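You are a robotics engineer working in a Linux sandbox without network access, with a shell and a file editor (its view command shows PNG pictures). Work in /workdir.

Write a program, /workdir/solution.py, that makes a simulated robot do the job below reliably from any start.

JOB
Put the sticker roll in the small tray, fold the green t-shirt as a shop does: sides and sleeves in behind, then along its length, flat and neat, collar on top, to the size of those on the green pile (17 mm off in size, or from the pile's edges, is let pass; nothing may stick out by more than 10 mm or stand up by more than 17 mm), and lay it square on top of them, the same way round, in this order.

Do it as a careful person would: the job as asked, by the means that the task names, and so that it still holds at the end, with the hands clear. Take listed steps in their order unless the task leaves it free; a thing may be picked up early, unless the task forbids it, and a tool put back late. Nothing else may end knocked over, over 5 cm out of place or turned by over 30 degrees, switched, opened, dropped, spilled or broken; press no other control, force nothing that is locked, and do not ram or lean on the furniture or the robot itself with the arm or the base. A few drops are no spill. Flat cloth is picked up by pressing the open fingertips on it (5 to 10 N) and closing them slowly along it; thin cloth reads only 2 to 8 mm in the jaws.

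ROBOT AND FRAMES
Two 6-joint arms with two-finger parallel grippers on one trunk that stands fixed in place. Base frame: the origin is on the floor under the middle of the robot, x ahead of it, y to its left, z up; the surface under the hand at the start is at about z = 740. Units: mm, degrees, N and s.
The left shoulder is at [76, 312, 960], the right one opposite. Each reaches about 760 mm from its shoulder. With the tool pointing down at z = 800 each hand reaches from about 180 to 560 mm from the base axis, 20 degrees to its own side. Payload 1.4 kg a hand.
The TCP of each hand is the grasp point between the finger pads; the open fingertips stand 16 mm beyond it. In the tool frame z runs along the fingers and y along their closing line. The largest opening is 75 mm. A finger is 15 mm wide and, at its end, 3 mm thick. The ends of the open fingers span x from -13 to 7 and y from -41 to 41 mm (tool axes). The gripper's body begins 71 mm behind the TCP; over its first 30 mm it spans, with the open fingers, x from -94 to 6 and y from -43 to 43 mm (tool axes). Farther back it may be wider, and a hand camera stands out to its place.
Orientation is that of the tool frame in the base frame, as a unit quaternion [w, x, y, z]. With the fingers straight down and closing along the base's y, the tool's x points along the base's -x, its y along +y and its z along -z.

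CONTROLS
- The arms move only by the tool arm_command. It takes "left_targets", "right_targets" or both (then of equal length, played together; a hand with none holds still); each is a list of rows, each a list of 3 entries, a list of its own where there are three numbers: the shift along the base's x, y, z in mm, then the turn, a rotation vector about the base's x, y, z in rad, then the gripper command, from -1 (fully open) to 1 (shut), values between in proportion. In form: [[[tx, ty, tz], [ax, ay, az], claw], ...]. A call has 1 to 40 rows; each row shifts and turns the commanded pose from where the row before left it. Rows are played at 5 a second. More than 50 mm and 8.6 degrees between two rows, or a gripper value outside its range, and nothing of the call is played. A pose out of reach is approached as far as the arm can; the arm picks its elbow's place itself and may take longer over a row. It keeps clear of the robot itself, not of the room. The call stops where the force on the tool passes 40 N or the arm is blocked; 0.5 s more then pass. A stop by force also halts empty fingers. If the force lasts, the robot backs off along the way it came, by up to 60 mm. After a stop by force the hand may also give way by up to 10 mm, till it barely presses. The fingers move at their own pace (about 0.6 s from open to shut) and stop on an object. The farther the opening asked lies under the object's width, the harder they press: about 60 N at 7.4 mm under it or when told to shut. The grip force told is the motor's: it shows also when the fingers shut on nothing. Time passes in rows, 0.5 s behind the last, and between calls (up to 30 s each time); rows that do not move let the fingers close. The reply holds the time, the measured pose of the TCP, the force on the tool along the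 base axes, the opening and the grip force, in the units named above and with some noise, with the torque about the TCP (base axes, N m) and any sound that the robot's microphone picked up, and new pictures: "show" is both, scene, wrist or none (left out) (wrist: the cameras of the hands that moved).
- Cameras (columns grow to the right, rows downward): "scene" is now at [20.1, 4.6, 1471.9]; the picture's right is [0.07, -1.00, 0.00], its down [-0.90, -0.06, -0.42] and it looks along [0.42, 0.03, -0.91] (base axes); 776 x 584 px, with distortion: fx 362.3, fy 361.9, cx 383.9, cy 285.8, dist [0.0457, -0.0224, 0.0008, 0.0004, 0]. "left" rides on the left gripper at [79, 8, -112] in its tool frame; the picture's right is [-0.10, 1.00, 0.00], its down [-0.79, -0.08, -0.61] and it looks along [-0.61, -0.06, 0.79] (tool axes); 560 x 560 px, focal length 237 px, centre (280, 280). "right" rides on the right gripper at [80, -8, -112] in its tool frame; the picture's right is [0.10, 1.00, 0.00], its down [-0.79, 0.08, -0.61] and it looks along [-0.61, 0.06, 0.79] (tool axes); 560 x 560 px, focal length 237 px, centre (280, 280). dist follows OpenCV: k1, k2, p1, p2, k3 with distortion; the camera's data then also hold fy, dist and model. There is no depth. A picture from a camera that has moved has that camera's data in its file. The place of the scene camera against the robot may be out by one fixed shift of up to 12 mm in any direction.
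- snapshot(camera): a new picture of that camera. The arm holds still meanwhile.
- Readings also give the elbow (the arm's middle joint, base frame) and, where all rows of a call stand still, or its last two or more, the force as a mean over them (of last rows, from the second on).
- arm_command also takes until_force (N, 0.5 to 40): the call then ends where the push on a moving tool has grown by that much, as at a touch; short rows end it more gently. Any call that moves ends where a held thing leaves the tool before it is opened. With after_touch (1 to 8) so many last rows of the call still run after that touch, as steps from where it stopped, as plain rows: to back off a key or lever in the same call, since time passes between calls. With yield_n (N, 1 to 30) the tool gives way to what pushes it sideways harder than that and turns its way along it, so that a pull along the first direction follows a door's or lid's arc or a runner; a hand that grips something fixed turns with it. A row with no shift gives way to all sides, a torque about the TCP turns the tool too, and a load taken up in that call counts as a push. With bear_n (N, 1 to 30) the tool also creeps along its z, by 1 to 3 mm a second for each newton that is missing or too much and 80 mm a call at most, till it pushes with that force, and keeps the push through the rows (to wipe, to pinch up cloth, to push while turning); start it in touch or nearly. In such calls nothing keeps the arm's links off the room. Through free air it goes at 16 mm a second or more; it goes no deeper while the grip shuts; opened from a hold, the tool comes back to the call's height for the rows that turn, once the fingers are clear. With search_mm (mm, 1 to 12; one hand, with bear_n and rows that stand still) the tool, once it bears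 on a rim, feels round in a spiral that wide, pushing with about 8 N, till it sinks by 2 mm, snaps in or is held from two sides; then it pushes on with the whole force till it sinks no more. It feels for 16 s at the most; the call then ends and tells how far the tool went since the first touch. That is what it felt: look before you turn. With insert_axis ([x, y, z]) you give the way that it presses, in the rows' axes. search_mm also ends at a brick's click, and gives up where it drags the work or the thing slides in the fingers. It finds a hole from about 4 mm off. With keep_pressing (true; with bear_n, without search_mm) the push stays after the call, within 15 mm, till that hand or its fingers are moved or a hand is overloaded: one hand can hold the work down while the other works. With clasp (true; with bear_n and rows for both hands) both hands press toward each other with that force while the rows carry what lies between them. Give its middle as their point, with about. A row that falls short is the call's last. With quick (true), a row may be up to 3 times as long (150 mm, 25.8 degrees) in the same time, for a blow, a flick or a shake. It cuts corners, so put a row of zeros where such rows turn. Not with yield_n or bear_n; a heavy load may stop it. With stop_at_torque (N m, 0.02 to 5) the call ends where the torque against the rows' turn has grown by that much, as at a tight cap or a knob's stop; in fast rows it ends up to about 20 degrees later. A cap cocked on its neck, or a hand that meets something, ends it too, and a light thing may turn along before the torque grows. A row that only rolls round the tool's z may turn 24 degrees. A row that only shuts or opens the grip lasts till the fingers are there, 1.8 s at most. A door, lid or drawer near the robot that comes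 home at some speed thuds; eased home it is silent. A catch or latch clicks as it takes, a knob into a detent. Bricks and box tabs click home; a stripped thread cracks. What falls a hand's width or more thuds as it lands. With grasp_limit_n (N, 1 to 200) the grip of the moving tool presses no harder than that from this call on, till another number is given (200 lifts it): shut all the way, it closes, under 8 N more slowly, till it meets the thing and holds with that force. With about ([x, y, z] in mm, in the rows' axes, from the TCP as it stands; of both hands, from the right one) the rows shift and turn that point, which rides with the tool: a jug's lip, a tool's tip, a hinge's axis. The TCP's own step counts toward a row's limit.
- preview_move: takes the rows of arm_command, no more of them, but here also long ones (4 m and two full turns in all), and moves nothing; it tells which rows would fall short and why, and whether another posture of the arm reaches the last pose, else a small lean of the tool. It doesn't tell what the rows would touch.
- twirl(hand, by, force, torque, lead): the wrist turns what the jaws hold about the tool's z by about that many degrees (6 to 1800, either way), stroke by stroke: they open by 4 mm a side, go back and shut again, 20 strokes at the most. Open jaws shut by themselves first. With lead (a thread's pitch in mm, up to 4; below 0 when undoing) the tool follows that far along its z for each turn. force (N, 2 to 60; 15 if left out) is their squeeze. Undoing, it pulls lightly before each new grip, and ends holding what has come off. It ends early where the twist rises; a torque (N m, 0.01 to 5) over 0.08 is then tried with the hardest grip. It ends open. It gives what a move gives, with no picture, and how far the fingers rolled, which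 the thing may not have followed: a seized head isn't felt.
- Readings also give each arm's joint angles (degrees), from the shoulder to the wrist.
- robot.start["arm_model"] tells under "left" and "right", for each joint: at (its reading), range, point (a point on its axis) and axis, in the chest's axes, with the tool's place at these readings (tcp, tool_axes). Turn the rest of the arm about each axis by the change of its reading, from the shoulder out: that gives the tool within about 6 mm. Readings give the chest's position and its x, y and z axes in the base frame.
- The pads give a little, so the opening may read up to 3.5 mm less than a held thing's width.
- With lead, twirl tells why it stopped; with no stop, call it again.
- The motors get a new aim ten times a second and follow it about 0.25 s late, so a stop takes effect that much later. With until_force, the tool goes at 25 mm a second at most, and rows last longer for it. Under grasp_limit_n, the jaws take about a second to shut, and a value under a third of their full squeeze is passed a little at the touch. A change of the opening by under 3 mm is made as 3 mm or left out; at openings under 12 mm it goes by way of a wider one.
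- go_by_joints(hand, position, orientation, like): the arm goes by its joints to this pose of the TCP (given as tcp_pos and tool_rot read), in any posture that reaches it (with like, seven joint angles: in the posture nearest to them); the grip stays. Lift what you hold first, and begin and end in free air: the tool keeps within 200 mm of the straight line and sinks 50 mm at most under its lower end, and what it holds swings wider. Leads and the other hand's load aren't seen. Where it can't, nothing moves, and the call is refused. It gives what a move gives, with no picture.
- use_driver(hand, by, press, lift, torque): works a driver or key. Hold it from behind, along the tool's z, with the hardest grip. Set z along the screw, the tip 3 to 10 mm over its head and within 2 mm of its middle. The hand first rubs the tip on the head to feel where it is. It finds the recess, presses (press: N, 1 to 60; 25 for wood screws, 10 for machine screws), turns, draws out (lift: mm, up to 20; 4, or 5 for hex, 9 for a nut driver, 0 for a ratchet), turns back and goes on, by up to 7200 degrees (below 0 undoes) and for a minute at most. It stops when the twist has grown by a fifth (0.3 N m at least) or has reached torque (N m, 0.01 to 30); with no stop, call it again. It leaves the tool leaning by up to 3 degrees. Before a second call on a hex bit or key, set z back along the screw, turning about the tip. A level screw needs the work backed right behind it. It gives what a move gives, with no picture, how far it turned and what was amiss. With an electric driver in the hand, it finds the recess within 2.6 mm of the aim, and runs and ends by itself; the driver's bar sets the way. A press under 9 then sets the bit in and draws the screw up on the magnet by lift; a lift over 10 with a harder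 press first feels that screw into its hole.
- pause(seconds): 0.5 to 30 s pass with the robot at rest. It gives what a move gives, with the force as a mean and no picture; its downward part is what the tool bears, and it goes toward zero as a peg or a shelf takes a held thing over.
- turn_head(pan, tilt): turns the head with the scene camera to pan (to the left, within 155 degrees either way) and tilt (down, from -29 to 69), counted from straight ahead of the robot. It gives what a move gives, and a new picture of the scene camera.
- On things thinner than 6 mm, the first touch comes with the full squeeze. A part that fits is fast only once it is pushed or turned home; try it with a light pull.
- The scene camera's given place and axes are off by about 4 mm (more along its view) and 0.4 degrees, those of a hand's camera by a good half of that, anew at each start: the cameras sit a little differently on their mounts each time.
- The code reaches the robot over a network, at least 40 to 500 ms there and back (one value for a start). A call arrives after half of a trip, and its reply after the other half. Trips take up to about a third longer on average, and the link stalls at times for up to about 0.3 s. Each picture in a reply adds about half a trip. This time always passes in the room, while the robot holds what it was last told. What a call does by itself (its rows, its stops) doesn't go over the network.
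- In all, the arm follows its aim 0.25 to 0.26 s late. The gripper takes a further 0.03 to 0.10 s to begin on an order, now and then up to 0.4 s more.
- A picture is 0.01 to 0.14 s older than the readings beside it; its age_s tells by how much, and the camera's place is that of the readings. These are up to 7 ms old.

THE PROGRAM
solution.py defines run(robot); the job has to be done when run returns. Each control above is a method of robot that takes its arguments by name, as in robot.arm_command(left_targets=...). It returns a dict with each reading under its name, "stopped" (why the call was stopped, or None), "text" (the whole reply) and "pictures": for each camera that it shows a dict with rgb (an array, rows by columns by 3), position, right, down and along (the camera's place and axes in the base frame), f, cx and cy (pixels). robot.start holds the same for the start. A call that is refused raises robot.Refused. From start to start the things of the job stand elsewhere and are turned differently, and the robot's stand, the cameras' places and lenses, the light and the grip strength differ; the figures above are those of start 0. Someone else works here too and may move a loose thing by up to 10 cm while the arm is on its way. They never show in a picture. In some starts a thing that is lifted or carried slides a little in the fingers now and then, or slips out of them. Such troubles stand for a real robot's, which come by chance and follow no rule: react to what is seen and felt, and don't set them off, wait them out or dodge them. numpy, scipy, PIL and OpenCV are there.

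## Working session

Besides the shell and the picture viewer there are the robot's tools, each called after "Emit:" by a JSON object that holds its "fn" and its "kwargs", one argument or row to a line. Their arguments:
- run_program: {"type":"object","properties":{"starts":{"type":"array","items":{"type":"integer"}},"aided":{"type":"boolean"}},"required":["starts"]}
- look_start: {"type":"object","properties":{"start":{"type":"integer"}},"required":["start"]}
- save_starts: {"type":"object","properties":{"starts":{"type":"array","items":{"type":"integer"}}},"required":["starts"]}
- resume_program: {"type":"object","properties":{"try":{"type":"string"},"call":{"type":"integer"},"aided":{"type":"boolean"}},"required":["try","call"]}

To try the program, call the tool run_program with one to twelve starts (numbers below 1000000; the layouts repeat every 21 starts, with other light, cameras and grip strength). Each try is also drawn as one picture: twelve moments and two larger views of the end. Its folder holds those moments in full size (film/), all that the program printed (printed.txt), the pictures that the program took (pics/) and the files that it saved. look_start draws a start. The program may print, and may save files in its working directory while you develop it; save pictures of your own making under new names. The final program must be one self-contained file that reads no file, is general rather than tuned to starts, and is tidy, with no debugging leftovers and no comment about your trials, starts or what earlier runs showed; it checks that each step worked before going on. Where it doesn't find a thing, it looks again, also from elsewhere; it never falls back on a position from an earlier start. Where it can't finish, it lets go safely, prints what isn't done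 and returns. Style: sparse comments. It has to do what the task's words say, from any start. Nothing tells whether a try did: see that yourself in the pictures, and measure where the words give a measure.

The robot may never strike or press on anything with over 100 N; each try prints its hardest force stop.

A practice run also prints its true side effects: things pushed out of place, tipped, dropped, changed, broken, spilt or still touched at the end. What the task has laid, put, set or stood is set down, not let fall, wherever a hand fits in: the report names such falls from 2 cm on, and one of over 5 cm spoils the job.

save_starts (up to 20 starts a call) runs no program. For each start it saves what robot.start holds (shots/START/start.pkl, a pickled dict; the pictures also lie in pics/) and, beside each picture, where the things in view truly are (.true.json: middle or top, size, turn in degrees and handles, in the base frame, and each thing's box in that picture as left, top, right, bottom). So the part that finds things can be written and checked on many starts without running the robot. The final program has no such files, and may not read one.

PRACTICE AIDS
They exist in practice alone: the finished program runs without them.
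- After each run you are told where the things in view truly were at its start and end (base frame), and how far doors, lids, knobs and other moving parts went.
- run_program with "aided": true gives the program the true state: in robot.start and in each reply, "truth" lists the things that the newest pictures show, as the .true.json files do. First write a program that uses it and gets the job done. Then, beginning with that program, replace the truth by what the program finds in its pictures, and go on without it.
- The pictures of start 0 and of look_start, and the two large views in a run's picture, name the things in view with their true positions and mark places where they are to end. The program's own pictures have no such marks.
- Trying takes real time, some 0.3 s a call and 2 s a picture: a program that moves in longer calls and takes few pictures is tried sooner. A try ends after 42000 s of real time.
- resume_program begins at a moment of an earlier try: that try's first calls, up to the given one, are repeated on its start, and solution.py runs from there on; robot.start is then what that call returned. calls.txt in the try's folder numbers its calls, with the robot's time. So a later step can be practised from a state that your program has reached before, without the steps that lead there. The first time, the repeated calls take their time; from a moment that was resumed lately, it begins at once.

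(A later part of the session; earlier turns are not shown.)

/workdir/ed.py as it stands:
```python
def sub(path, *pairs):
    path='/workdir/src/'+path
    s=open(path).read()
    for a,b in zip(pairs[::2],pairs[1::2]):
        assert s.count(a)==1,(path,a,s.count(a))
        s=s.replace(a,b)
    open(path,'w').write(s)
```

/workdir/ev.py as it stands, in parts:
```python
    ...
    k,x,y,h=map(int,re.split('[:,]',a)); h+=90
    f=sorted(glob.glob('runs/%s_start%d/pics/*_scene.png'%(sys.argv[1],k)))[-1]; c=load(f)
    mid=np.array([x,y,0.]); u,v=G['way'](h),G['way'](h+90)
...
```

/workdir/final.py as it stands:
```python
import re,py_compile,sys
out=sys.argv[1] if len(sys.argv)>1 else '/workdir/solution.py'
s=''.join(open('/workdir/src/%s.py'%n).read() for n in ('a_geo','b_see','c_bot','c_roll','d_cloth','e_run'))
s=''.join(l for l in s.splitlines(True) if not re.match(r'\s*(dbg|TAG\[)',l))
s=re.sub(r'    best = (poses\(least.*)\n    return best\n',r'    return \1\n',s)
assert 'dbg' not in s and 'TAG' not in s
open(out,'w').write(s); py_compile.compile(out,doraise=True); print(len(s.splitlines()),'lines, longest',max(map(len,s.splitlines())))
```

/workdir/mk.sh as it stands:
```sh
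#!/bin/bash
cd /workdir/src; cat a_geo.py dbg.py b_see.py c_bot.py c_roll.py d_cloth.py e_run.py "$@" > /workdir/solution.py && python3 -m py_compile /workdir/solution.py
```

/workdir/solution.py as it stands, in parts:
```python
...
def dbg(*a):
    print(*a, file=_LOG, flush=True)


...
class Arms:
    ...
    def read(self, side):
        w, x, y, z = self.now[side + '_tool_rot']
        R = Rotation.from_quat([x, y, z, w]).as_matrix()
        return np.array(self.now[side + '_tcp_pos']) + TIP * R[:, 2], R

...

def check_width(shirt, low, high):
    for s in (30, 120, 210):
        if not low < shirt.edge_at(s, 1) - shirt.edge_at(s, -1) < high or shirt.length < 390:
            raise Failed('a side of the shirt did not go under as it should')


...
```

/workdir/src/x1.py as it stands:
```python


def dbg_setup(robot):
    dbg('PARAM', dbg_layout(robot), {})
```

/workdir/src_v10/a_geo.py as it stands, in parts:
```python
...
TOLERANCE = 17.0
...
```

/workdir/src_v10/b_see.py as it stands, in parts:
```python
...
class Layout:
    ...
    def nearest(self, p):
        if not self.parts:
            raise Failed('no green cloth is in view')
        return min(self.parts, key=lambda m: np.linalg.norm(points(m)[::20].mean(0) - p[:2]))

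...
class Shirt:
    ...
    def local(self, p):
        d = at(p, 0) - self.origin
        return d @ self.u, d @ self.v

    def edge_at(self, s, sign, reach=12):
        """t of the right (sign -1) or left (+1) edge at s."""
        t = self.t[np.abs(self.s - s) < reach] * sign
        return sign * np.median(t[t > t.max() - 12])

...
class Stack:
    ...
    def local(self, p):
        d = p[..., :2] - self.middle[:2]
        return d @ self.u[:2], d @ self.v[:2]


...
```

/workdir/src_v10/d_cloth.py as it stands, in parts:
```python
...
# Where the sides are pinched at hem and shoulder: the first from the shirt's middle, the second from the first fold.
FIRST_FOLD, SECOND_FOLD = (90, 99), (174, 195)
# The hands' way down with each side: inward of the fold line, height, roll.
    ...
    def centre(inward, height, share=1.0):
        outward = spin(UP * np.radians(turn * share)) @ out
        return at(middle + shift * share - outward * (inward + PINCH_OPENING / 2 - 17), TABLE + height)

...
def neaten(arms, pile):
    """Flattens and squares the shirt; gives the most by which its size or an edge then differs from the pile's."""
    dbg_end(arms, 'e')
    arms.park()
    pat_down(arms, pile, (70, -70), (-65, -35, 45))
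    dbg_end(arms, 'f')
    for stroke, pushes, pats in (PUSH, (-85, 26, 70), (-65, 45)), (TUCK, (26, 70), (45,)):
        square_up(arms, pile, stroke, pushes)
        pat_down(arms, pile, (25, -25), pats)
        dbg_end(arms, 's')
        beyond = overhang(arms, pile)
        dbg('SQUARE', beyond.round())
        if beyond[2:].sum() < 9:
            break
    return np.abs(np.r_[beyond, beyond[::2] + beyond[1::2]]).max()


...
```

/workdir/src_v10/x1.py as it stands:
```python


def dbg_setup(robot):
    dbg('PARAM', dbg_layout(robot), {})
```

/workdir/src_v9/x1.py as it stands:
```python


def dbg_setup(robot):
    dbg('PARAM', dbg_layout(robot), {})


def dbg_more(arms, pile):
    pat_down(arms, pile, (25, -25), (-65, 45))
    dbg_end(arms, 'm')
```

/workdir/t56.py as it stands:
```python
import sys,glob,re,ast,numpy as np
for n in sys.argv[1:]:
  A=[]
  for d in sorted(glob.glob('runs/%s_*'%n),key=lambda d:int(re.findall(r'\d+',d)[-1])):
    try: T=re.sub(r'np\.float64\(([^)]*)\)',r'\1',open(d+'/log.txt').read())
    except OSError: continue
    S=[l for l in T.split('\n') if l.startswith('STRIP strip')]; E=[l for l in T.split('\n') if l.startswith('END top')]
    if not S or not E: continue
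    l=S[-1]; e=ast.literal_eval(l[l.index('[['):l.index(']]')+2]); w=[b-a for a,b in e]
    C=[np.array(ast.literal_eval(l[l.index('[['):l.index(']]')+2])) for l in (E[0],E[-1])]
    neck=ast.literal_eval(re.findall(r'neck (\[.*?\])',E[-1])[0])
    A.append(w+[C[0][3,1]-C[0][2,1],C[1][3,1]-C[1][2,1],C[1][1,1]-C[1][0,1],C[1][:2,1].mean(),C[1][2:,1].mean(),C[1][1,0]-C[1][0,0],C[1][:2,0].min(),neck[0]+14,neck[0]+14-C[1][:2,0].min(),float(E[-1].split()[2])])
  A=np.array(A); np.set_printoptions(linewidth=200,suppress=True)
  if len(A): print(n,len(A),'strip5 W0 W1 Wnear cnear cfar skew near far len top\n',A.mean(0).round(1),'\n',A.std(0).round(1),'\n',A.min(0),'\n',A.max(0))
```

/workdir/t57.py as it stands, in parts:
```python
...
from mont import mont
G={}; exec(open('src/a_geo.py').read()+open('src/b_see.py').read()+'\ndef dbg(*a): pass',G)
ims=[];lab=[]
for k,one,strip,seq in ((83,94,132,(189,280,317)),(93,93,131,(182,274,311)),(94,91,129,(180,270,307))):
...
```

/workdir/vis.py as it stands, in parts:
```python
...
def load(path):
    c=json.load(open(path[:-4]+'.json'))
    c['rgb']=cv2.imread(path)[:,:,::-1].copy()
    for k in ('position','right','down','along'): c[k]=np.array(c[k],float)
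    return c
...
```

```bash
cd /workdir; cat > rv.sh <<'EOF'
d=$(ls -d runs/$1_*); grep -hE "END|CORNER|print|PACK" $d/log.txt | sed 's/ centre.*\] / /' | cut -c1-200; python3 pk.py $1 end_f,end_s,end_m,square0_scene,square1_scene
python3 - $d <<'EOP'
import sys,cv2,numpy as np
a=cv2.imread('pics/m3.png')[:,:265*5]; h=a.shape[0]
b=[cv2.resize(cv2.imread(sys.argv[1]+'/square%d_right.png'%i)[100:460,100:460],(h,h)) for i in (0,1)]
cv2.imwrite('pics/m3.png',np.hstack([a]+b))
EOP
EOF
bash rv.sh 043
```

```text
END top 814.0 [[-107, -81], [-105, 85], [86, -95], [90, 95]] own [[94, 59], [72, -43], [65, 33], [52, -31]] neck [102, 9] 10
CORNER {-1: np.float64(92.14215856652062), 1: np.float64(77.38870923597644)}
  print [-16   6] score 0.85
  print [0 3] score 0.83
  print [-8 -7] score 0.88
  print [-2  2] score 0.85
  print [-1  0] score 0.90
PACK in top 835.0 [[-129, -69], [-125, 96], [94, -27], [57, 116]] own [[73, 68], [51, -33], [44, 43], [31, -21]] neck [81, 19]
PACK in top 829.0 [[-130, -69], [-124, 95], [65, -84], [58, 82]] own [[73, 62], [51, -34], [44, 42], [31, -21]] neck [81, 19]
END top 819.0 [[-107, -80], [-105, 85], [87, -93], [91, 95]] own [[95, 58], [73, -42], [66, 33], [53, -30]] neck [102, 10] 10
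END top 818.0 [[-107, -80], [-105, 85], [87, -93], [85, 101]] own [[95, 58], [73, -42], [65, 33], [53, -30]] neck [102, 10] 10
```

View /workdir/pics/m3.png

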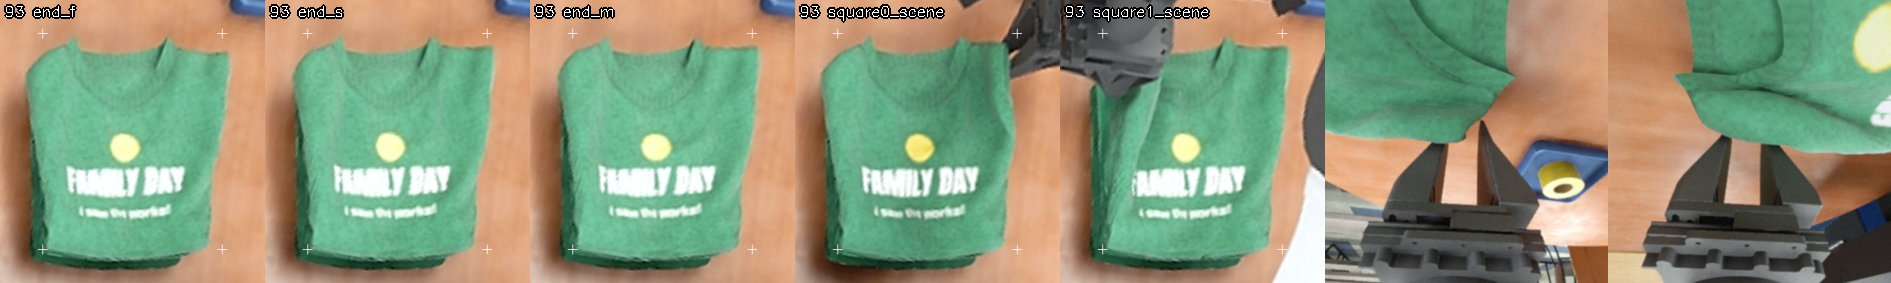

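```bash
cd /workdir; for n in 031 033 034 035; do f=$(ls runs/${n}_*/solution.py | head -1); echo $n $(grep -ohE "(first_hem|first_top| hem|\(hem|shoulder|tuft|apart)=[0-9]+|^FIRST_FOLD.*" $f | tr '\n' ' '); done; python3 sum.py 033 f | grep -v "^  c" | sed 's/ a [0-9./]* b [0-9./]*//' | paste - - | cut -c1-210; python3 - <<'EOF'
import glob
from vis import *
G={}; exec(open('src/a_geo.py').read()+open('src/b_see.py').read()+'\ndef dbg(*a): pass',G)
for d in sorted(glob.glob('runs/042_*')):
    for f in sorted(glob.glob(d+'/pics/*_scene.png'))[9:16]:
        try:
            lay=G['Layout'](load(f),748); sh=G['Shirt'](lay,lay.nearest(np.array([450,50])),G['way'](8)); G['check_width'](sh,135,225)
            print(d[-2:],[round(sh.edge_at(s,1)-sh.edge_at(s,-1)) for s in (30,120,210,300,380)],round(sh.edge_at(380,-1)),round(sh.edge_at(380,1)),round(sh.local(sh.spot)[1])); break
        except Exception as e: pass
EOF
```

```text
031 first_hem=90 hem=173 shoulder=175 apart=46 tuft=62 first_top=92 apart=36 apart=42 apart=36
033 first_hem=90 hem=170 shoulder=175 apart=44 tuft=62 first_top=92 tuft=76 tuft=78 shoulder=169 first_top=89
034 first_hem=90 hem=170 shoulder=175 apart=44 tuft=62 first_top=92 hem=166 shoulder=183 first_hem=86 first_top=95
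035 first_hem=88 hem=170 shoulder=184 apart=46 tuft=77 first_top=98
1 tent (34 34) tuft 76 w[167,164,165,167,174] sp-2 own[19,-25,40,-52] 	   f top813 [[-96,-85],[-90,79],[103,-79],[91,113]] W192 hem[45,-30] sl[47,-37] n[104,21]
3 tent (34 48) tuft 78 b 4.0 w[180,167,160,162,168] sp2 own[53,-10,88,-43] 	   f top812 [[-105,-88],[-106,76],[97,-71],[85,105]] W176 hem[59,-20] sl[85,-45] n[102,20]
4 shoulder 169 first_top 89 w[161,162,161,162,170] sp1 own[15,-23,78,-48] 	   f top810 [[-110,-70],[-89,98],[86,-91],[95,97]] W188 hem[12,-37] sl[66,-18] n[104,-2]
6 tent (34 34) tuft 76 w[169,161,160,160,164] sp-3 own[28,-14,77,-60] 	   f top811 [[-103,-88],[-109,70],[89,-91],[84,95]] W186 hem[25,-21] sl[77,-57] n[99,9]
7 tent (34 48) tuft 78 w[167,165,164,163,169] sp-2 own[29,-16,81,-45] 	   f top810 [[-105,-85],[-109,75],[82,-98],[81,105]] W203 hem[52,-31] sl[80,-41] n[102,12]
8 shoulder 169 first_top 89 w[173,165,162,156,158] sp4 own[34,-30,22,-64] 	   f top816 [[-120,-42],[-94,117],[71,-73],[88,115]] W188 hem[33,-18] sl[45,-36] n[96,52]
9 tent (34 34) tuft 76 w[166,165,167,167,174] sp-4 own[5,-33,57,-61] 	   f top816 [[-84,-130],[-105,31],[115,-96],[65,100]] W196 hem[6,-45] sl[44,-40] n[102,-2]
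10 tent (34 48) tuft 78 w[165,155,155,154,163] sp0 own[17,-26,77,-62] 	   f top813 [[-129,-16],[-100,123],[72,-55],[104,110]] W165 hem[89,-4] sl[107,-18] n[93,33]
13 shoulder 169 first_top 89 w[163,163,152,157,171] sp-6 own[21,-15,78,-55] 	   f top809 [[-102,-81],[-105,76],[100,-75],[89,104]] W179 hem[23,-51] sl[82,-39] n[102,6]
16 tent (34 34) tuft 76 w[163,162,161,159,165] sp-4 own[25,-11,73,-63] 	   f top820 [[-82,-96],[-93,59],[104,-93],[75,106]] W199 hem[57,-6] sl[61,-68] n[108,-4]
17 tent (34 48) tuft 78 w[161,166,165,166,171] sp2 own[31,-6,76,-52] 	   f top813 [[-110,-79],[-104,77],[92,-84],[83,100]] W184 hem[30,-45] sl[69,-54] n[100,13]
18 shoulder 169 first_top 89 w[172,169,161,154,161] sp-2 own[28,-25,85,-56] 	   f top810 [[-113,-65],[-93,83],[91,-86],[100,81]] W167 hem[28,-49] sl[77,-62] n[102,2]
```

```bash
cd /workdir; python3 - <<'EOF'
from ed import sub
sub('d_cloth.py','(90, 99), (174, 195)','(90, 95), (174, 188)','beyond[2:].sum() < 9','beyond[2:].sum() < TOLERANCE - 2')
EOF
./mk.sh x1.py && python3 fake.py 1 | head -1
```

```text
Stopped: the roll does not show in the tray. Not done: the last check.
```

Emit:
{"fn": "run_program", "kwargs": {
  "starts": [83,93,94,68,34,77,84,86,74,75,79,80],
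  "aided": true
}}

```text
start 83: the program ran to its end; ended at 348 s after 267 calls; force stops 0; side effects: none; picture: runs/044_start83/film.png
truly, at the start (base frame, mm): sticker roll middle [454.0, 275.0, 754.0], turned 110.0 degrees; green t-shirt middle [422.0, -35.0, 742.0], its own corners (two of the hem, then the upper outer ends) [[576.0, 206.0, 742.0], [244.0, 188.0, 742.0], [177.0, -163.0, 743.0], [681.0, -135.0, 743.0]], the middle of its top edge [433.0, -237.0, 742.0], 100% lying open; folded green t-shirt middle [411.0, -398.0, 771.0], turned -85.0 degrees; folded green t-shirt middle [411.0, -391.0, 750.0], turned -88.0 degrees; small tray middle [615.0, -391.0, 751.0], turned -180.0 degrees
truly, at the end (base frame, mm): sticker roll middle [616.0, -393.0, 758.0], turned 21.0 degrees; prize dish top [615.0, -391.0, 744.0], turned -180.0 degrees; green t-shirt middle [406.0, -400.0, 793.0], its own corners (two of the hem, then the upper outer ends) [[505.0, -359.0, 783.0], [490.0, -423.0, 793.0], [453.0, -347.0, 797.0], [457.0, -438.0, 803.0]], the middle of its top edge [505.0, -390.0, 783.0], 27% lying open; folded green t-shirt middle [409.0, -398.0, 771.0], turned -85.0 degrees; folded green t-shirt middle [412.0, -390.0, 750.0], turned -86.0 degrees
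Done.

start 93: the program ran to its end; ended at 399 s after 267 calls; force stops 0; side effects: none; picture: runs/044_start93/film.png
truly, at the start (base frame, mm): sticker roll middle [525.0, 240.0, 754.0], turned -62.0 degrees; green t-shirt middle [422.0, -74.0, 742.0], its own corners (two of the hem, then the upper outer ends) [[554.0, 179.0, 742.0], [224.0, 132.0, 742.0], [188.0, -223.0, 743.0], [688.0, -152.0, 743.0]], the middle of its top edge [450.0, -275.0, 742.0], 100% lying open; folded green t-shirt middle [437.0, -443.0, 771.0], turned -81.0 degrees; folded green t-shirt middle [437.0, -437.0, 750.0], turned -84.0 degrees
truly, at the end (base frame, mm): sticker roll middle [650.0, -426.0, 758.0], turned -141.0 degrees; prize dish top [646.0, -423.0, 744.0], turned -176.0 degrees; green t-shirt middle [420.0, -436.0, 792.0], its own corners (two of the hem, then the upper outer ends) [[515.0, -365.0, 786.0], [510.0, -444.0, 790.0], [445.0, -363.0, 792.0], [467.0, -483.0, 795.0]], the middle of its top edge [524.0, -402.0, 785.0], 27% lying open; folded green t-shirt middle [433.0, -436.0, 771.0], turned -78.0 degrees; folded green t-shirt middle [436.0, -433.0, 750.0], turned -80.0 degrees
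Done.

start 94: the program ran to its end; ended at 369 s after 269 calls; force stops 0; side effects: none; picture: runs/044_start94/film.png
truly, at the start (base frame, mm): sticker roll middle [374.0, 333.0, 754.0], turned -78.0 degrees; prize dish top [633.0, -282.0, 744.0], turned -170.0 degrees; green t-shirt middle [417.0, 49.0, 742.0], its own corners (two of the hem, then the upper outer ends) [[546.0, 304.0, 742.0], [217.0, 252.0, 742.0], [186.0, -103.0, 743.0], [685.0, -25.0, 743.0]], the middle of its top edge [449.0, -151.0, 742.0], 100% lying open; folded green t-shirt middle [428.0, -297.0, 771.0], turned -84.0 degrees; folded green t-shirt middle [426.0, -295.0, 750.0], turned -87.0 degrees; small tray middle [633.0, -282.0, 751.0], turned -170.0 degrees
truly, at the end (base frame, mm): sticker roll middle [636.0, -284.0, 758.0], turned -158.0 degrees; prize dish top [633.0, -282.0, 744.0], turned -170.0 degrees; green t-shirt middle [411.0, -298.0, 793.0], its own corners (two of the hem, then the upper outer ends) [[500.0, -252.0, 785.0], [481.0, -326.0, 792.0], [477.0, -242.0, 793.0], [467.0, -343.0, 798.0]], the middle of its top edge [523.0, -293.0, 783.0], 27% lying open; folded green t-shirt middle [422.0, -297.0, 771.0], turned -87.0 degrees; folded green t-shirt middle [423.0, -297.0, 750.0], turned -88.0 degrees
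Done.

start 68: the program ran to its end; ended at 400 s after 271 calls; force stops 0; side effects: none; picture: runs/044_start68/film.png
truly, at the start (base frame, mm): sticker roll middle [315.0, 269.0, 754.0], turned -128.0 degrees; prize dish top [649.0, -321.0, 744.0], turned -179.0 degrees; green t-shirt middle [435.0, 8.0, 742.0], its own corners (two of the hem, then the upper outer ends) [[566.0, 261.0, 742.0], [237.0, 214.0, 742.0], [201.0, -141.0, 743.0], [701.0, -70.0, 743.0]], the middle of its top edge [463.0, -193.0, 742.0], 100% lying open; folded green t-shirt middle [443.0, -347.0, 771.0], turned -85.0 degrees; folded green t-shirt middle [441.0, -345.0, 750.0], turned -88.0 degrees
truly, at the end (base frame, mm): sticker roll middle [655.0, -316.0, 758.0], turned 160.0 degrees; prize dish top [649.0, -321.0, 744.0], turned -179.0 degrees; green t-shirt middle [420.0, -337.0, 792.0], its own corners (two of the hem, then the upper outer ends) [[509.0, -294.0, 786.0], [496.0, -359.0, 793.0], [471.0, -271.0, 797.0], [481.0, -365.0, 799.0]], the middle of its top edge [535.0, -323.0, 783.0], 28% lying open; folded green t-shirt middle [434.0, -341.0, 771.0], turned -83.0 degrees; folded green t-shirt middle [436.0, -341.0, 750.0], turned -86.0 degrees
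Done.

start 34: the program ran to its end; ended at 454 s after 311 calls; force stops 0; side effects: none; picture: runs/044_start34/film.png
truly, at the start (base frame, mm): sticker roll middle [349.0, 299.0, 754.0], turned -109.0 degrees; prize dish top [639.0, -322.0, 744.0], turned -177.0 degrees; green t-shirt middle [421.0, 31.0, 742.0], its own corners (two of the hem, then the upper outer ends) [[559.0, 281.0, 742.0], [228.0, 241.0, 742.0], [184.0, -113.0, 743.0], [686.0, -53.0, 743.0]], the middle of its top edge [446.0, -171.0, 742.0], 100% lying open; folded green t-shirt middle [437.0, -323.0, 771.0], turned -86.0 degrees; folded green t-shirt middle [435.0, -319.0, 750.0], turned -89.0 degrees
truly, at the end (base frame, mm): sticker roll middle [638.0, -323.0, 758.0], turned 173.0 degrees; prize dish top [639.0, -322.0, 744.0], turned -177.0 degrees; green t-shirt middle [416.0, -319.0, 792.0], its own corners (two of the hem, then the upper outer ends) [[505.0, -272.0, 786.0], [494.0, -355.0, 788.0], [483.0, -277.0, 792.0], [481.0, -341.0, 793.0]], the middle of its top edge [530.0, -310.0, 783.0], 30% lying open; folded green t-shirt middle [429.0, -318.0, 771.0], turned -88.0 degrees; folded green t-shirt middle [430.0, -317.0, 750.0], turned -89.0 degrees
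Done.

start 77: the program ran to its end; ended at 453 s after 275 calls; force stops 0; side effects: none; picture: runs/044_start77/film.png
truly, at the start (base frame, mm): sticker roll middle [501.0, 201.0, 754.0], turned -74.0 degrees; green t-shirt middle [487.0, -137.0, 742.0], its own corners (two of the hem, then the upper outer ends) [[661.0, 90.0, 742.0], [328.0, 100.0, 742.0], [232.0, -244.0, 743.0], [736.0, -259.0, 743.0]], the middle of its top edge [481.0, -339.0, 742.0], 100% lying open; folded green t-shirt middle [446.0, -491.0, 771.0], turned -96.0 degrees; folded green t-shirt middle [445.0, -489.0, 750.0], turned -99.0 degrees
truly, at the end (base frame, mm): sticker roll middle [657.0, -525.0, 758.0], turned -161.0 degrees; prize dish top [650.0, -519.0, 744.0], turned 174.0 degrees; green t-shirt middle [446.0, -489.0, 792.0], its own corners (two of the hem, then the upper outer ends) [[538.0, -453.0, 786.0], [537.0, -534.0, 787.0], [514.0, -460.0, 792.0], [516.0, -515.0, 801.0]], the middle of its top edge [537.0, -498.0, 783.0], 27% lying open; folded green t-shirt middle [456.0, -490.0, 771.0], turned -96.0 degrees; folded green t-shirt middle [456.0, -485.0, 750.0], turned -97.0 degrees
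Done.

start 84: the program ran to its end; ended at 322 s after 267 calls; force stops 0; side effects: none; picture: runs/044_start84/film.png
truly, at the start (base frame, mm): sticker roll middle [529.0, 326.0, 754.0], turned 89.0 degrees; prize dish top [611.0, -279.0, 744.0], turned 167.0 degrees; green t-shirt middle [449.0, 51.0, 742.0], its own corners (two of the hem, then the upper outer ends) [[615.0, 283.0, 742.0], [282.0, 283.0, 742.0], [196.0, -63.0, 743.0], [701.0, -63.0, 743.0]], the middle of its top edge [448.0, -151.0, 742.0], 100% lying open; folded green t-shirt middle [395.0, -293.0, 771.0], turned -88.0 degrees; folded green t-shirt middle [396.0, -287.0, 750.0], turned -91.0 degrees; small tray middle [611.0, -279.0, 751.0], turned 167.0 degrees
truly, at the end (base frame, mm): sticker roll middle [614.0, -275.0, 758.0], turned 13.0 degrees; prize dish top [611.0, -279.0, 744.0], turned 167.0 degrees; green t-shirt middle [376.0, -289.0, 792.0], its own corners (two of the hem, then the upper outer ends) [[461.0, -207.0, 787.0], [459.0, -324.0, 789.0], [440.0, -242.0, 788.0], [416.0, -336.0, 795.0]], the middle of its top edge [488.0, -298.0, 783.0], 29% lying open; folded green t-shirt middle [393.0, -293.0, 771.0], turned -91.0 degrees; folded green t-shirt middle [395.0, -288.0, 750.0], turned -92.0 degrees
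Done.

start 86: the program ran to its end; ended at 400 s after 269 calls; force stops 0; side effects: none; picture: runs/044_start86/film.png
truly, at the start (base frame, mm): sticker roll middle [323.0, 312.0, 754.0], turned 46.0 degrees; prize dish top [631.0, -318.0, 744.0], turned -166.0 degrees; green t-shirt middle [405.0, 5.0, 742.0], its own corners (two of the hem, then the upper outer ends) [[525.0, 264.0, 742.0], [198.0, 202.0, 742.0], [179.0, -155.0, 743.0], [675.0, -60.0, 743.0]], the middle of its top edge [443.0, -194.0, 742.0], 100% lying open; folded green t-shirt middle [423.0, -343.0, 771.0], turned -85.0 degrees; folded green t-shirt middle [421.0, -342.0, 750.0], turned -88.0 degrees; small tray middle [631.0, -318.0, 751.0], turned -166.0 degrees
truly, at the end (base frame, mm): sticker roll middle [635.0, -318.0, 758.0], turned -34.0 degrees; prize dish top [631.0, -318.0, 744.0], turned -166.0 degrees; green t-shirt middle [411.0, -341.0, 793.0], its own corners (two of the hem, then the upper outer ends) [[509.0, -306.0, 795.0], [499.0, -348.0, 792.0], [451.0, -265.0, 791.0], [448.0, -386.0, 795.0]], the middle of its top edge [517.0, -320.0, 793.0], 26% lying open; folded green t-shirt middle [421.0, -341.0, 771.0], turned -82.0 degrees; folded green t-shirt middle [422.0, -340.0, 750.0], turned -85.0 degrees
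Done.

start 74: the program ran to its end; ended at 364 s after 269 calls; force stops 0; side effects: none; picture: runs/044_start74/film.png
truly, at the start (base frame, mm): sticker roll middle [457.0, 261.0, 754.0], turned -150.0 degrees; green t-shirt middle [438.0, -67.0, 742.0], its own corners (two of the hem, then the upper outer ends) [[587.0, 177.0, 742.0], [255.0, 152.0, 742.0], [195.0, -200.0, 743.0], [698.0, -162.0, 743.0]], the middle of its top edge [453.0, -269.0, 742.0], 100% lying open; folded green t-shirt middle [423.0, -410.0, 771.0], turned -95.0 degrees; folded green t-shirt middle [421.0, -412.0, 750.0], turned -98.0 degrees; small tray middle [637.0, -403.0, 751.0], turned 180.0 degrees
truly, at the end (base frame, mm): sticker roll middle [636.0, -400.0, 758.0], turned 131.0 degrees; prize dish top [637.0, -403.0, 744.0], turned 180.0 degrees; green t-shirt middle [396.0, -407.0, 794.0], its own corners (two of the hem, then the upper outer ends) [[479.0, -379.0, 787.0], [481.0, -454.0, 785.0], [464.0, -361.0, 800.0], [442.0, -465.0, 797.0]], the middle of its top edge [504.0, -420.0, 783.0], 27% lying open; folded green t-shirt middle [406.0, -409.0, 771.0], turned -99.0 degrees; folded green t-shirt middle [408.0, -412.0, 750.0], turned -99.0 degrees
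Done.

start 75: the program ran to its end; ended at 371 s after 279 calls; force stops 0; side effects: none; picture: runs/044_start75/film.png
truly, at the start (base frame, mm): sticker roll middle [368.0, 304.0, 754.0], turned 178.0 degrees; prize dish top [658.0, -322.0, 744.0], turned -177.0 degrees; green t-shirt middle [437.0, 29.0, 742.0], its own corners (two of the hem, then the upper outer ends) [[572.0, 281.0, 742.0], [242.0, 238.0, 742.0], [202.0, -117.0, 743.0], [702.0, -52.0, 743.0]], the middle of its top edge [463.0, -172.0, 742.0], 100% lying open; folded green t-shirt middle [448.0, -333.0, 771.0], turned -85.0 degrees; folded green t-shirt middle [446.0, -330.0, 750.0], turned -87.0 degrees
truly, at the end (base frame, mm): sticker roll middle [666.0, -321.0, 758.0], turned 95.0 degrees; prize dish top [658.0, -322.0, 744.0], turned -177.0 degrees; green t-shirt middle [441.0, -318.0, 792.0], its own corners (two of the hem, then the upper outer ends) [[540.0, -285.0, 787.0], [536.0, -348.0, 786.0], [493.0, -264.0, 792.0], [485.0, -360.0, 798.0]], the middle of its top edge [551.0, -309.0, 783.0], 27% lying open; folded green t-shirt middle [443.0, -319.0, 771.0], turned -88.0 degrees; folded green t-shirt middle [442.0, -322.0, 750.0], turned -86.0 degrees
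Done.

start 79: the program ran to its end; ended at 469 s after 273 calls; force stops 0; side effects: none; picture: runs/044_start79/film.png
truly, at the start (base frame, mm): sticker roll middle [454.0, 321.0, 754.0], turned 3.0 degrees; prize dish top [642.0, -269.0, 744.0], turned -175.0 degrees; green t-shirt middle [419.0, 39.0, 742.0], its own corners (two of the hem, then the upper outer ends) [[548.0, 294.0, 742.0], [219.0, 243.0, 742.0], [186.0, -112.0, 743.0], [685.0, -36.0, 743.0]], the middle of its top edge [449.0, -161.0, 742.0], 100% lying open; folded green t-shirt middle [430.0, -314.0, 771.0], turned -75.0 degrees; folded green t-shirt middle [429.0, -305.0, 750.0], turned -78.0 degrees; small tray middle [642.0, -269.0, 751.0], turned -175.0 degrees
truly, at the end (base frame, mm): sticker roll middle [639.0, -271.0, 758.0], turned -77.0 degrees; prize dish top [642.0, -269.0, 744.0], turned -175.0 degrees; green t-shirt middle [418.0, -307.0, 792.0], its own corners (two of the hem, then the upper outer ends) [[500.0, -228.0, 786.0], [510.0, -323.0, 793.0], [458.0, -244.0, 791.0], [476.0, -344.0, 798.0]], the middle of its top edge [525.0, -277.0, 783.0], 28% lying open; folded green t-shirt middle [426.0, -307.0, 771.0], turned -75.0 degrees; folded green t-shirt middle [428.0, -301.0, 750.0], turned -76.0 degrees
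Done.

start 80: the program ran to its end; ended at 393 s after 269 calls; force stops 0; side effects: none; picture: runs/044_start80/film.png
truly, at the start (base frame, mm): sticker roll middle [498.0, 348.0, 754.0], turned -116.0 degrees; prize dish top [597.0, -317.0, 744.0], turned 174.0 degrees; green t-shirt middle [438.0, 66.0, 742.0], its own corners (two of the hem, then the upper outer ends) [[613.0, 291.0, 742.0], [280.0, 304.0, 742.0], [181.0, -39.0, 743.0], [685.0, -59.0, 743.0]], the middle of its top edge [430.0, -137.0, 742.0], 100% lying open; folded green t-shirt middle [383.0, -299.0, 771.0], turned -109.0 degrees; folded green t-shirt middle [382.0, -298.0, 750.0], turned -112.0 degrees; small tray middle [597.0, -317.0, 751.0], turned 174.0 degrees
truly, at the end (base frame, mm): sticker roll middle [597.0, -321.0, 758.0], turned 159.0 degrees; prize dish top [597.0, -317.0, 744.0], turned 174.0 degrees; green t-shirt middle [369.0, -290.0, 792.0], its own corners (two of the hem, then the upper outer ends) [[475.0, -260.0, 792.0], [440.0, -333.0, 790.0], [449.0, -249.0, 792.0], [387.0, -353.0, 795.0]], the middle of its top edge [479.0, -320.0, 783.0], 27% lying open; folded green t-shirt middle [385.0, -297.0, 771.0], turned -109.0 degrees; folded green t-shirt middle [384.0, -299.0, 750.0], turned -109.0 degrees
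Done.
```

```bash
cd /workdir; python3 sum.py 044 sh | sed 's/ a [0-9./]* b [0-9./]*//; s/ c [0-9./]* d [0-9./]* d [0-9./]*//' | cut -c1-200; python3 t56.py 044; python3 pk.py 044 end_s
```

```text
34  w[177,174,173,176,186] sp-2 own[29,-28,52,-40] 
  LAY 3 21 W211 LAY 6 6 W213 
   s top807 [[-112,-91],[-110,89],[94,-93],[84,102]] W195 hem[45,-39] sl[40,-25] n[101,5] SQUARE [ 2. -4.  4. 11.] 
   s top812 [[-111,-93],[-110,89],[94,-93],[83,100]] W193 hem[43,-39] sl[39,-25] n[101,4] SQUARE [ 2. -6.  2. 13.] 
   h top812 [[-111,-91],[-109,89],[95,-92],[84,101]] W193 hem[43,-39] sl[39,-25] n[101,4]
68  w[173,171,171,172,177] sp-9 own[34,-29,59,-48] 
  LAY 8 0 W174 
   s top807 [[-116,-82],[-113,87],[91,-92],[87,96]] W188 hem[38,-25] sl[66,-30] n[103,7] SQUARE [ 3. -2. -9.  9.] 
   h top807 [[-117,-82],[-112,88],[91,-92],[87,96]] W188 hem[38,-25] sl[65,-30] n[102,6]
74  w[167,168,166,171,180] sp0 own[30,-14,68,-47] 
  LAY 3 1 W187 
   s top813 [[-108,-84],[-110,78],[94,-94],[86,92]] W186 hem[41,-33] sl[57,-49] n[97,4] SQUARE [-3. -8.  3. -5.] 
   h top813 [[-107,-85],[-109,76],[95,-93],[86,93]] W186 hem[41,-33] sl[56,-50] n[99,4]
75  w[170,168,172,174,179] sp-4 own[17,-29,50,-58] 
  LAY 2 -2 W181 
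   s top812 [[-103,-83],[-96,91],[95,-89],[93,96]] W185 hem[31,-32] sl[54,-42] n[108,7] SQUARE [-15.  13.  -4.   5.] 
   h top811 [[-104,-82],[-96,90],[95,-90],[93,96]] W186 hem[31,-32] sl[53,-42] n[108,6]
77  w[168,168,168,170,180] sp-5 own[31,-9,59,-41] 
  LAY 2 12 W198 LAY 7 6 W205 
   s top814 [[-104,-88],[-113,73],[90,-93],[73,108]] W201 hem[46,-34] sl[36,-19] n[78,0] SQUARE [  2. -13.   7.   7.] 
   h top813 [[-104,-89],[-113,73],[89,-95],[72,108]] W203 hem[45,-35] sl[36,-19] n[81,1]
79  w[178,174,172,171,177] sp-3 own[27,-28,60,-60] 
  LAY 1 -10 W194 LAY 5 2 W193 
   s top810 [[-105,-88],[-109,81],[91,-94],[92,94]] W188 hem[55,-38] sl[51,-49] n[103,2] SQUARE [-6.  1. -1.  1.] 
   h top810 [[-104,-89],[-109,80],[92,-93],[91,97]] W190 hem[57,-37] sl[53,-49] n[103,3]
80  w[177,168,169,165,169] sp-5 own[37,-15,65,-62] 
  LAY 7 1 W183 
   s top810 [[-114,-85],[-114,83],[91,-91],[74,100]] W191 hem[64,-16] sl[66,-52] n[96,8] SQUARE [ 5. -9. -3. -2.] 
   h top810 [[-114,-87],[-115,82],[92,-91],[73,100]] W191 hem[64,-16] sl[66,-52] n[96,9]
83  w[172,171,169,171,183] sp1 own[22,-24,64,-45] 
  LAY -2 -1 W203 
   s top814 [[-95,-96],[-107,76],[88,-95],[86,99]] W194 hem[32,-31] sl[48,-43] n[96,1] SQUARE [-8. -1.  1. -2.] 
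   h top814 [[-96,-95],[-107,77],[86,-98],[87,98]] W196 hem[30,-32] sl[47,-44] n[96,0]
84  w[177,174,174,174,179] sp-3 own[48,-25,67,-37] 
  LAY 2 -2 W187 
   s top814 [[-117,-84],[-108,87],[85,-99],[89,91]] W190 hem[88,-30] sl[52,-43] n[96,-4] SQUARE [-0. -6.  2. -6.] 
   h top814 [[-119,-83],[-108,88],[84,-99],[88,92]] W191 hem[87,-30] sl[52,-43] n[95,-3]
86  w[163,162,160,162,173] sp3 own[25,-9,75,-48] 
  LAY 3 1 W184 
   s top810 [[-109,-78],[-110,81],[89,-87],[86,93]] W180 hem[23,-17] sl[71,-47] n[98,8] SQUARE [-2. -0. -8.  2.] 
   h top810 [[-109,-79],[-111,80],[89,-88],[86,92]] W180 hem[22,-18] sl[71,-48] n[98,7]
93  w[178,173,169,170,173] sp-3 own[34,-16,70,-60] 
  LAY -4 4 W181 
   s top809 [[-109,-83],[-114,81],[92,-83],[80,102]] W185 hem[51,-24] sl[68,-54] n[97,13] SQUARE [  1.  -5. -13.   7.] 
   h top809 [[-110,-84],[-115,81],[92,-83],[78,102]] W185 hem[52,-24] sl[69,-53] n[96,14]
94  w[169,166,165,169,183] sp-2 own[26,-17,63,-46] 
  LAY 4 -5 W190 
   s top812 [[-113,-82],[-103,84],[90,-99],[90,96]] W195 hem[41,-31] sl[52,-48] n[101,-1] SQUARE [ 1.  1.  3. -1.] 
   h top812 [[-113,-80],[-103,85],[88,-99],[97,88]] W187 hem[41,-32] sl[52,-48] n[101,-1]
044 12 strip5 W0 W1 Wnear cnear cfar skew near far len top
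 [ 172.4  169.8  169.   170.4  178.2  189.6  189.7  167.9   -1.5    2.1    0.1 -111.9  112.   223.9  811.2] 
 [ 4.8  3.6  3.8  3.7  4.6 11.1  5.7  5.6  4.1  3.9  6.9  4.1  6.3  6.   2. ] 
 [ 163.   162.   160.   162.   169.   173.   180.   159.    -9.    -5.5  -11.  -119.    95.   208.   807. ] 
 [ 178.   174.   174.   176.   186.   211.   203.   180.     4.     9.5   11.  -104.   122.   233.   814. ]
```

View /workdir/pics/m3.png

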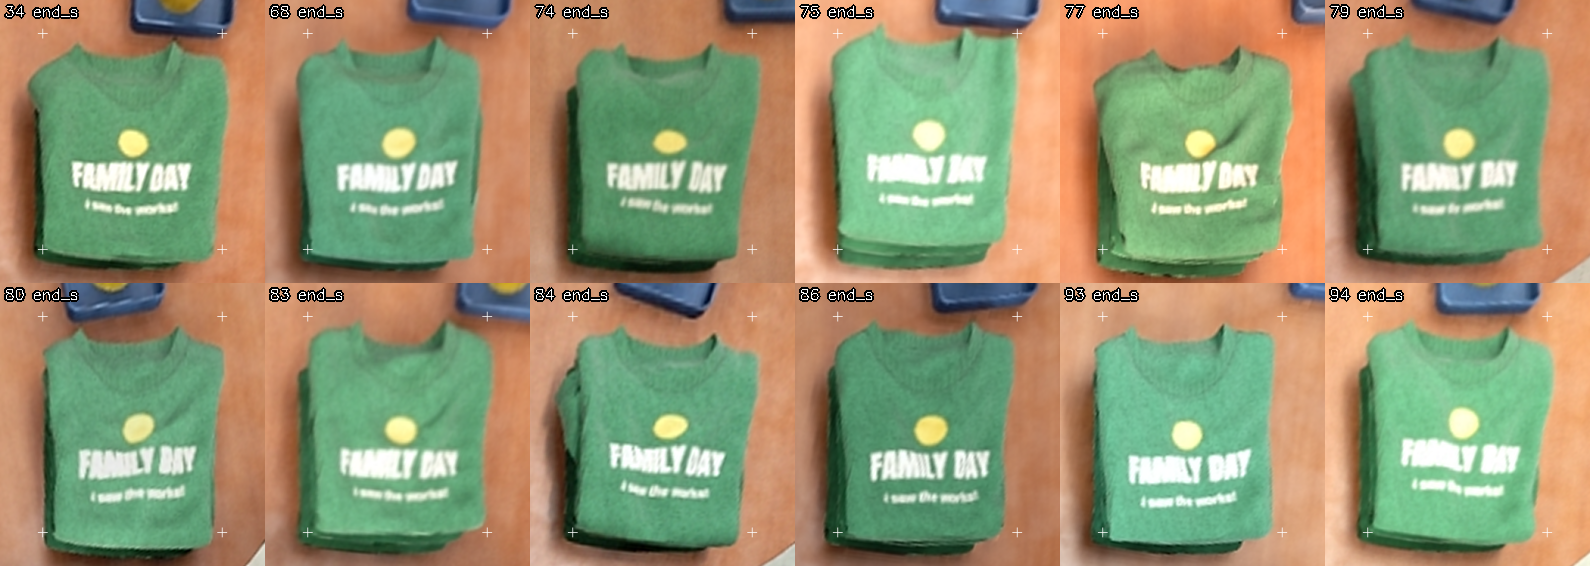

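```bash
cd /workdir; python3 - <<'EOF'
from ed import sub
sub('d_cloth.py','(90, 95), (174, 188)','(93, 95), (173, 188)')
EOF
python3 final.py; cp -r src src_v11; cp solution.py /tmp/solution_v11.py; diff /tmp/solution_v10.py solution.py
```

```text
1367 lines, longest 125
954c954
< FIRST_FOLD, SECOND_FOLD = (90, 99), (174, 195)
---
> FIRST_FOLD, SECOND_FOLD = (93, 95), (173, 188)
1300c1300
<         if beyond[2:].sum() < 9:
---
>         if beyond[2:].sum() < TOLERANCE - 2:
```

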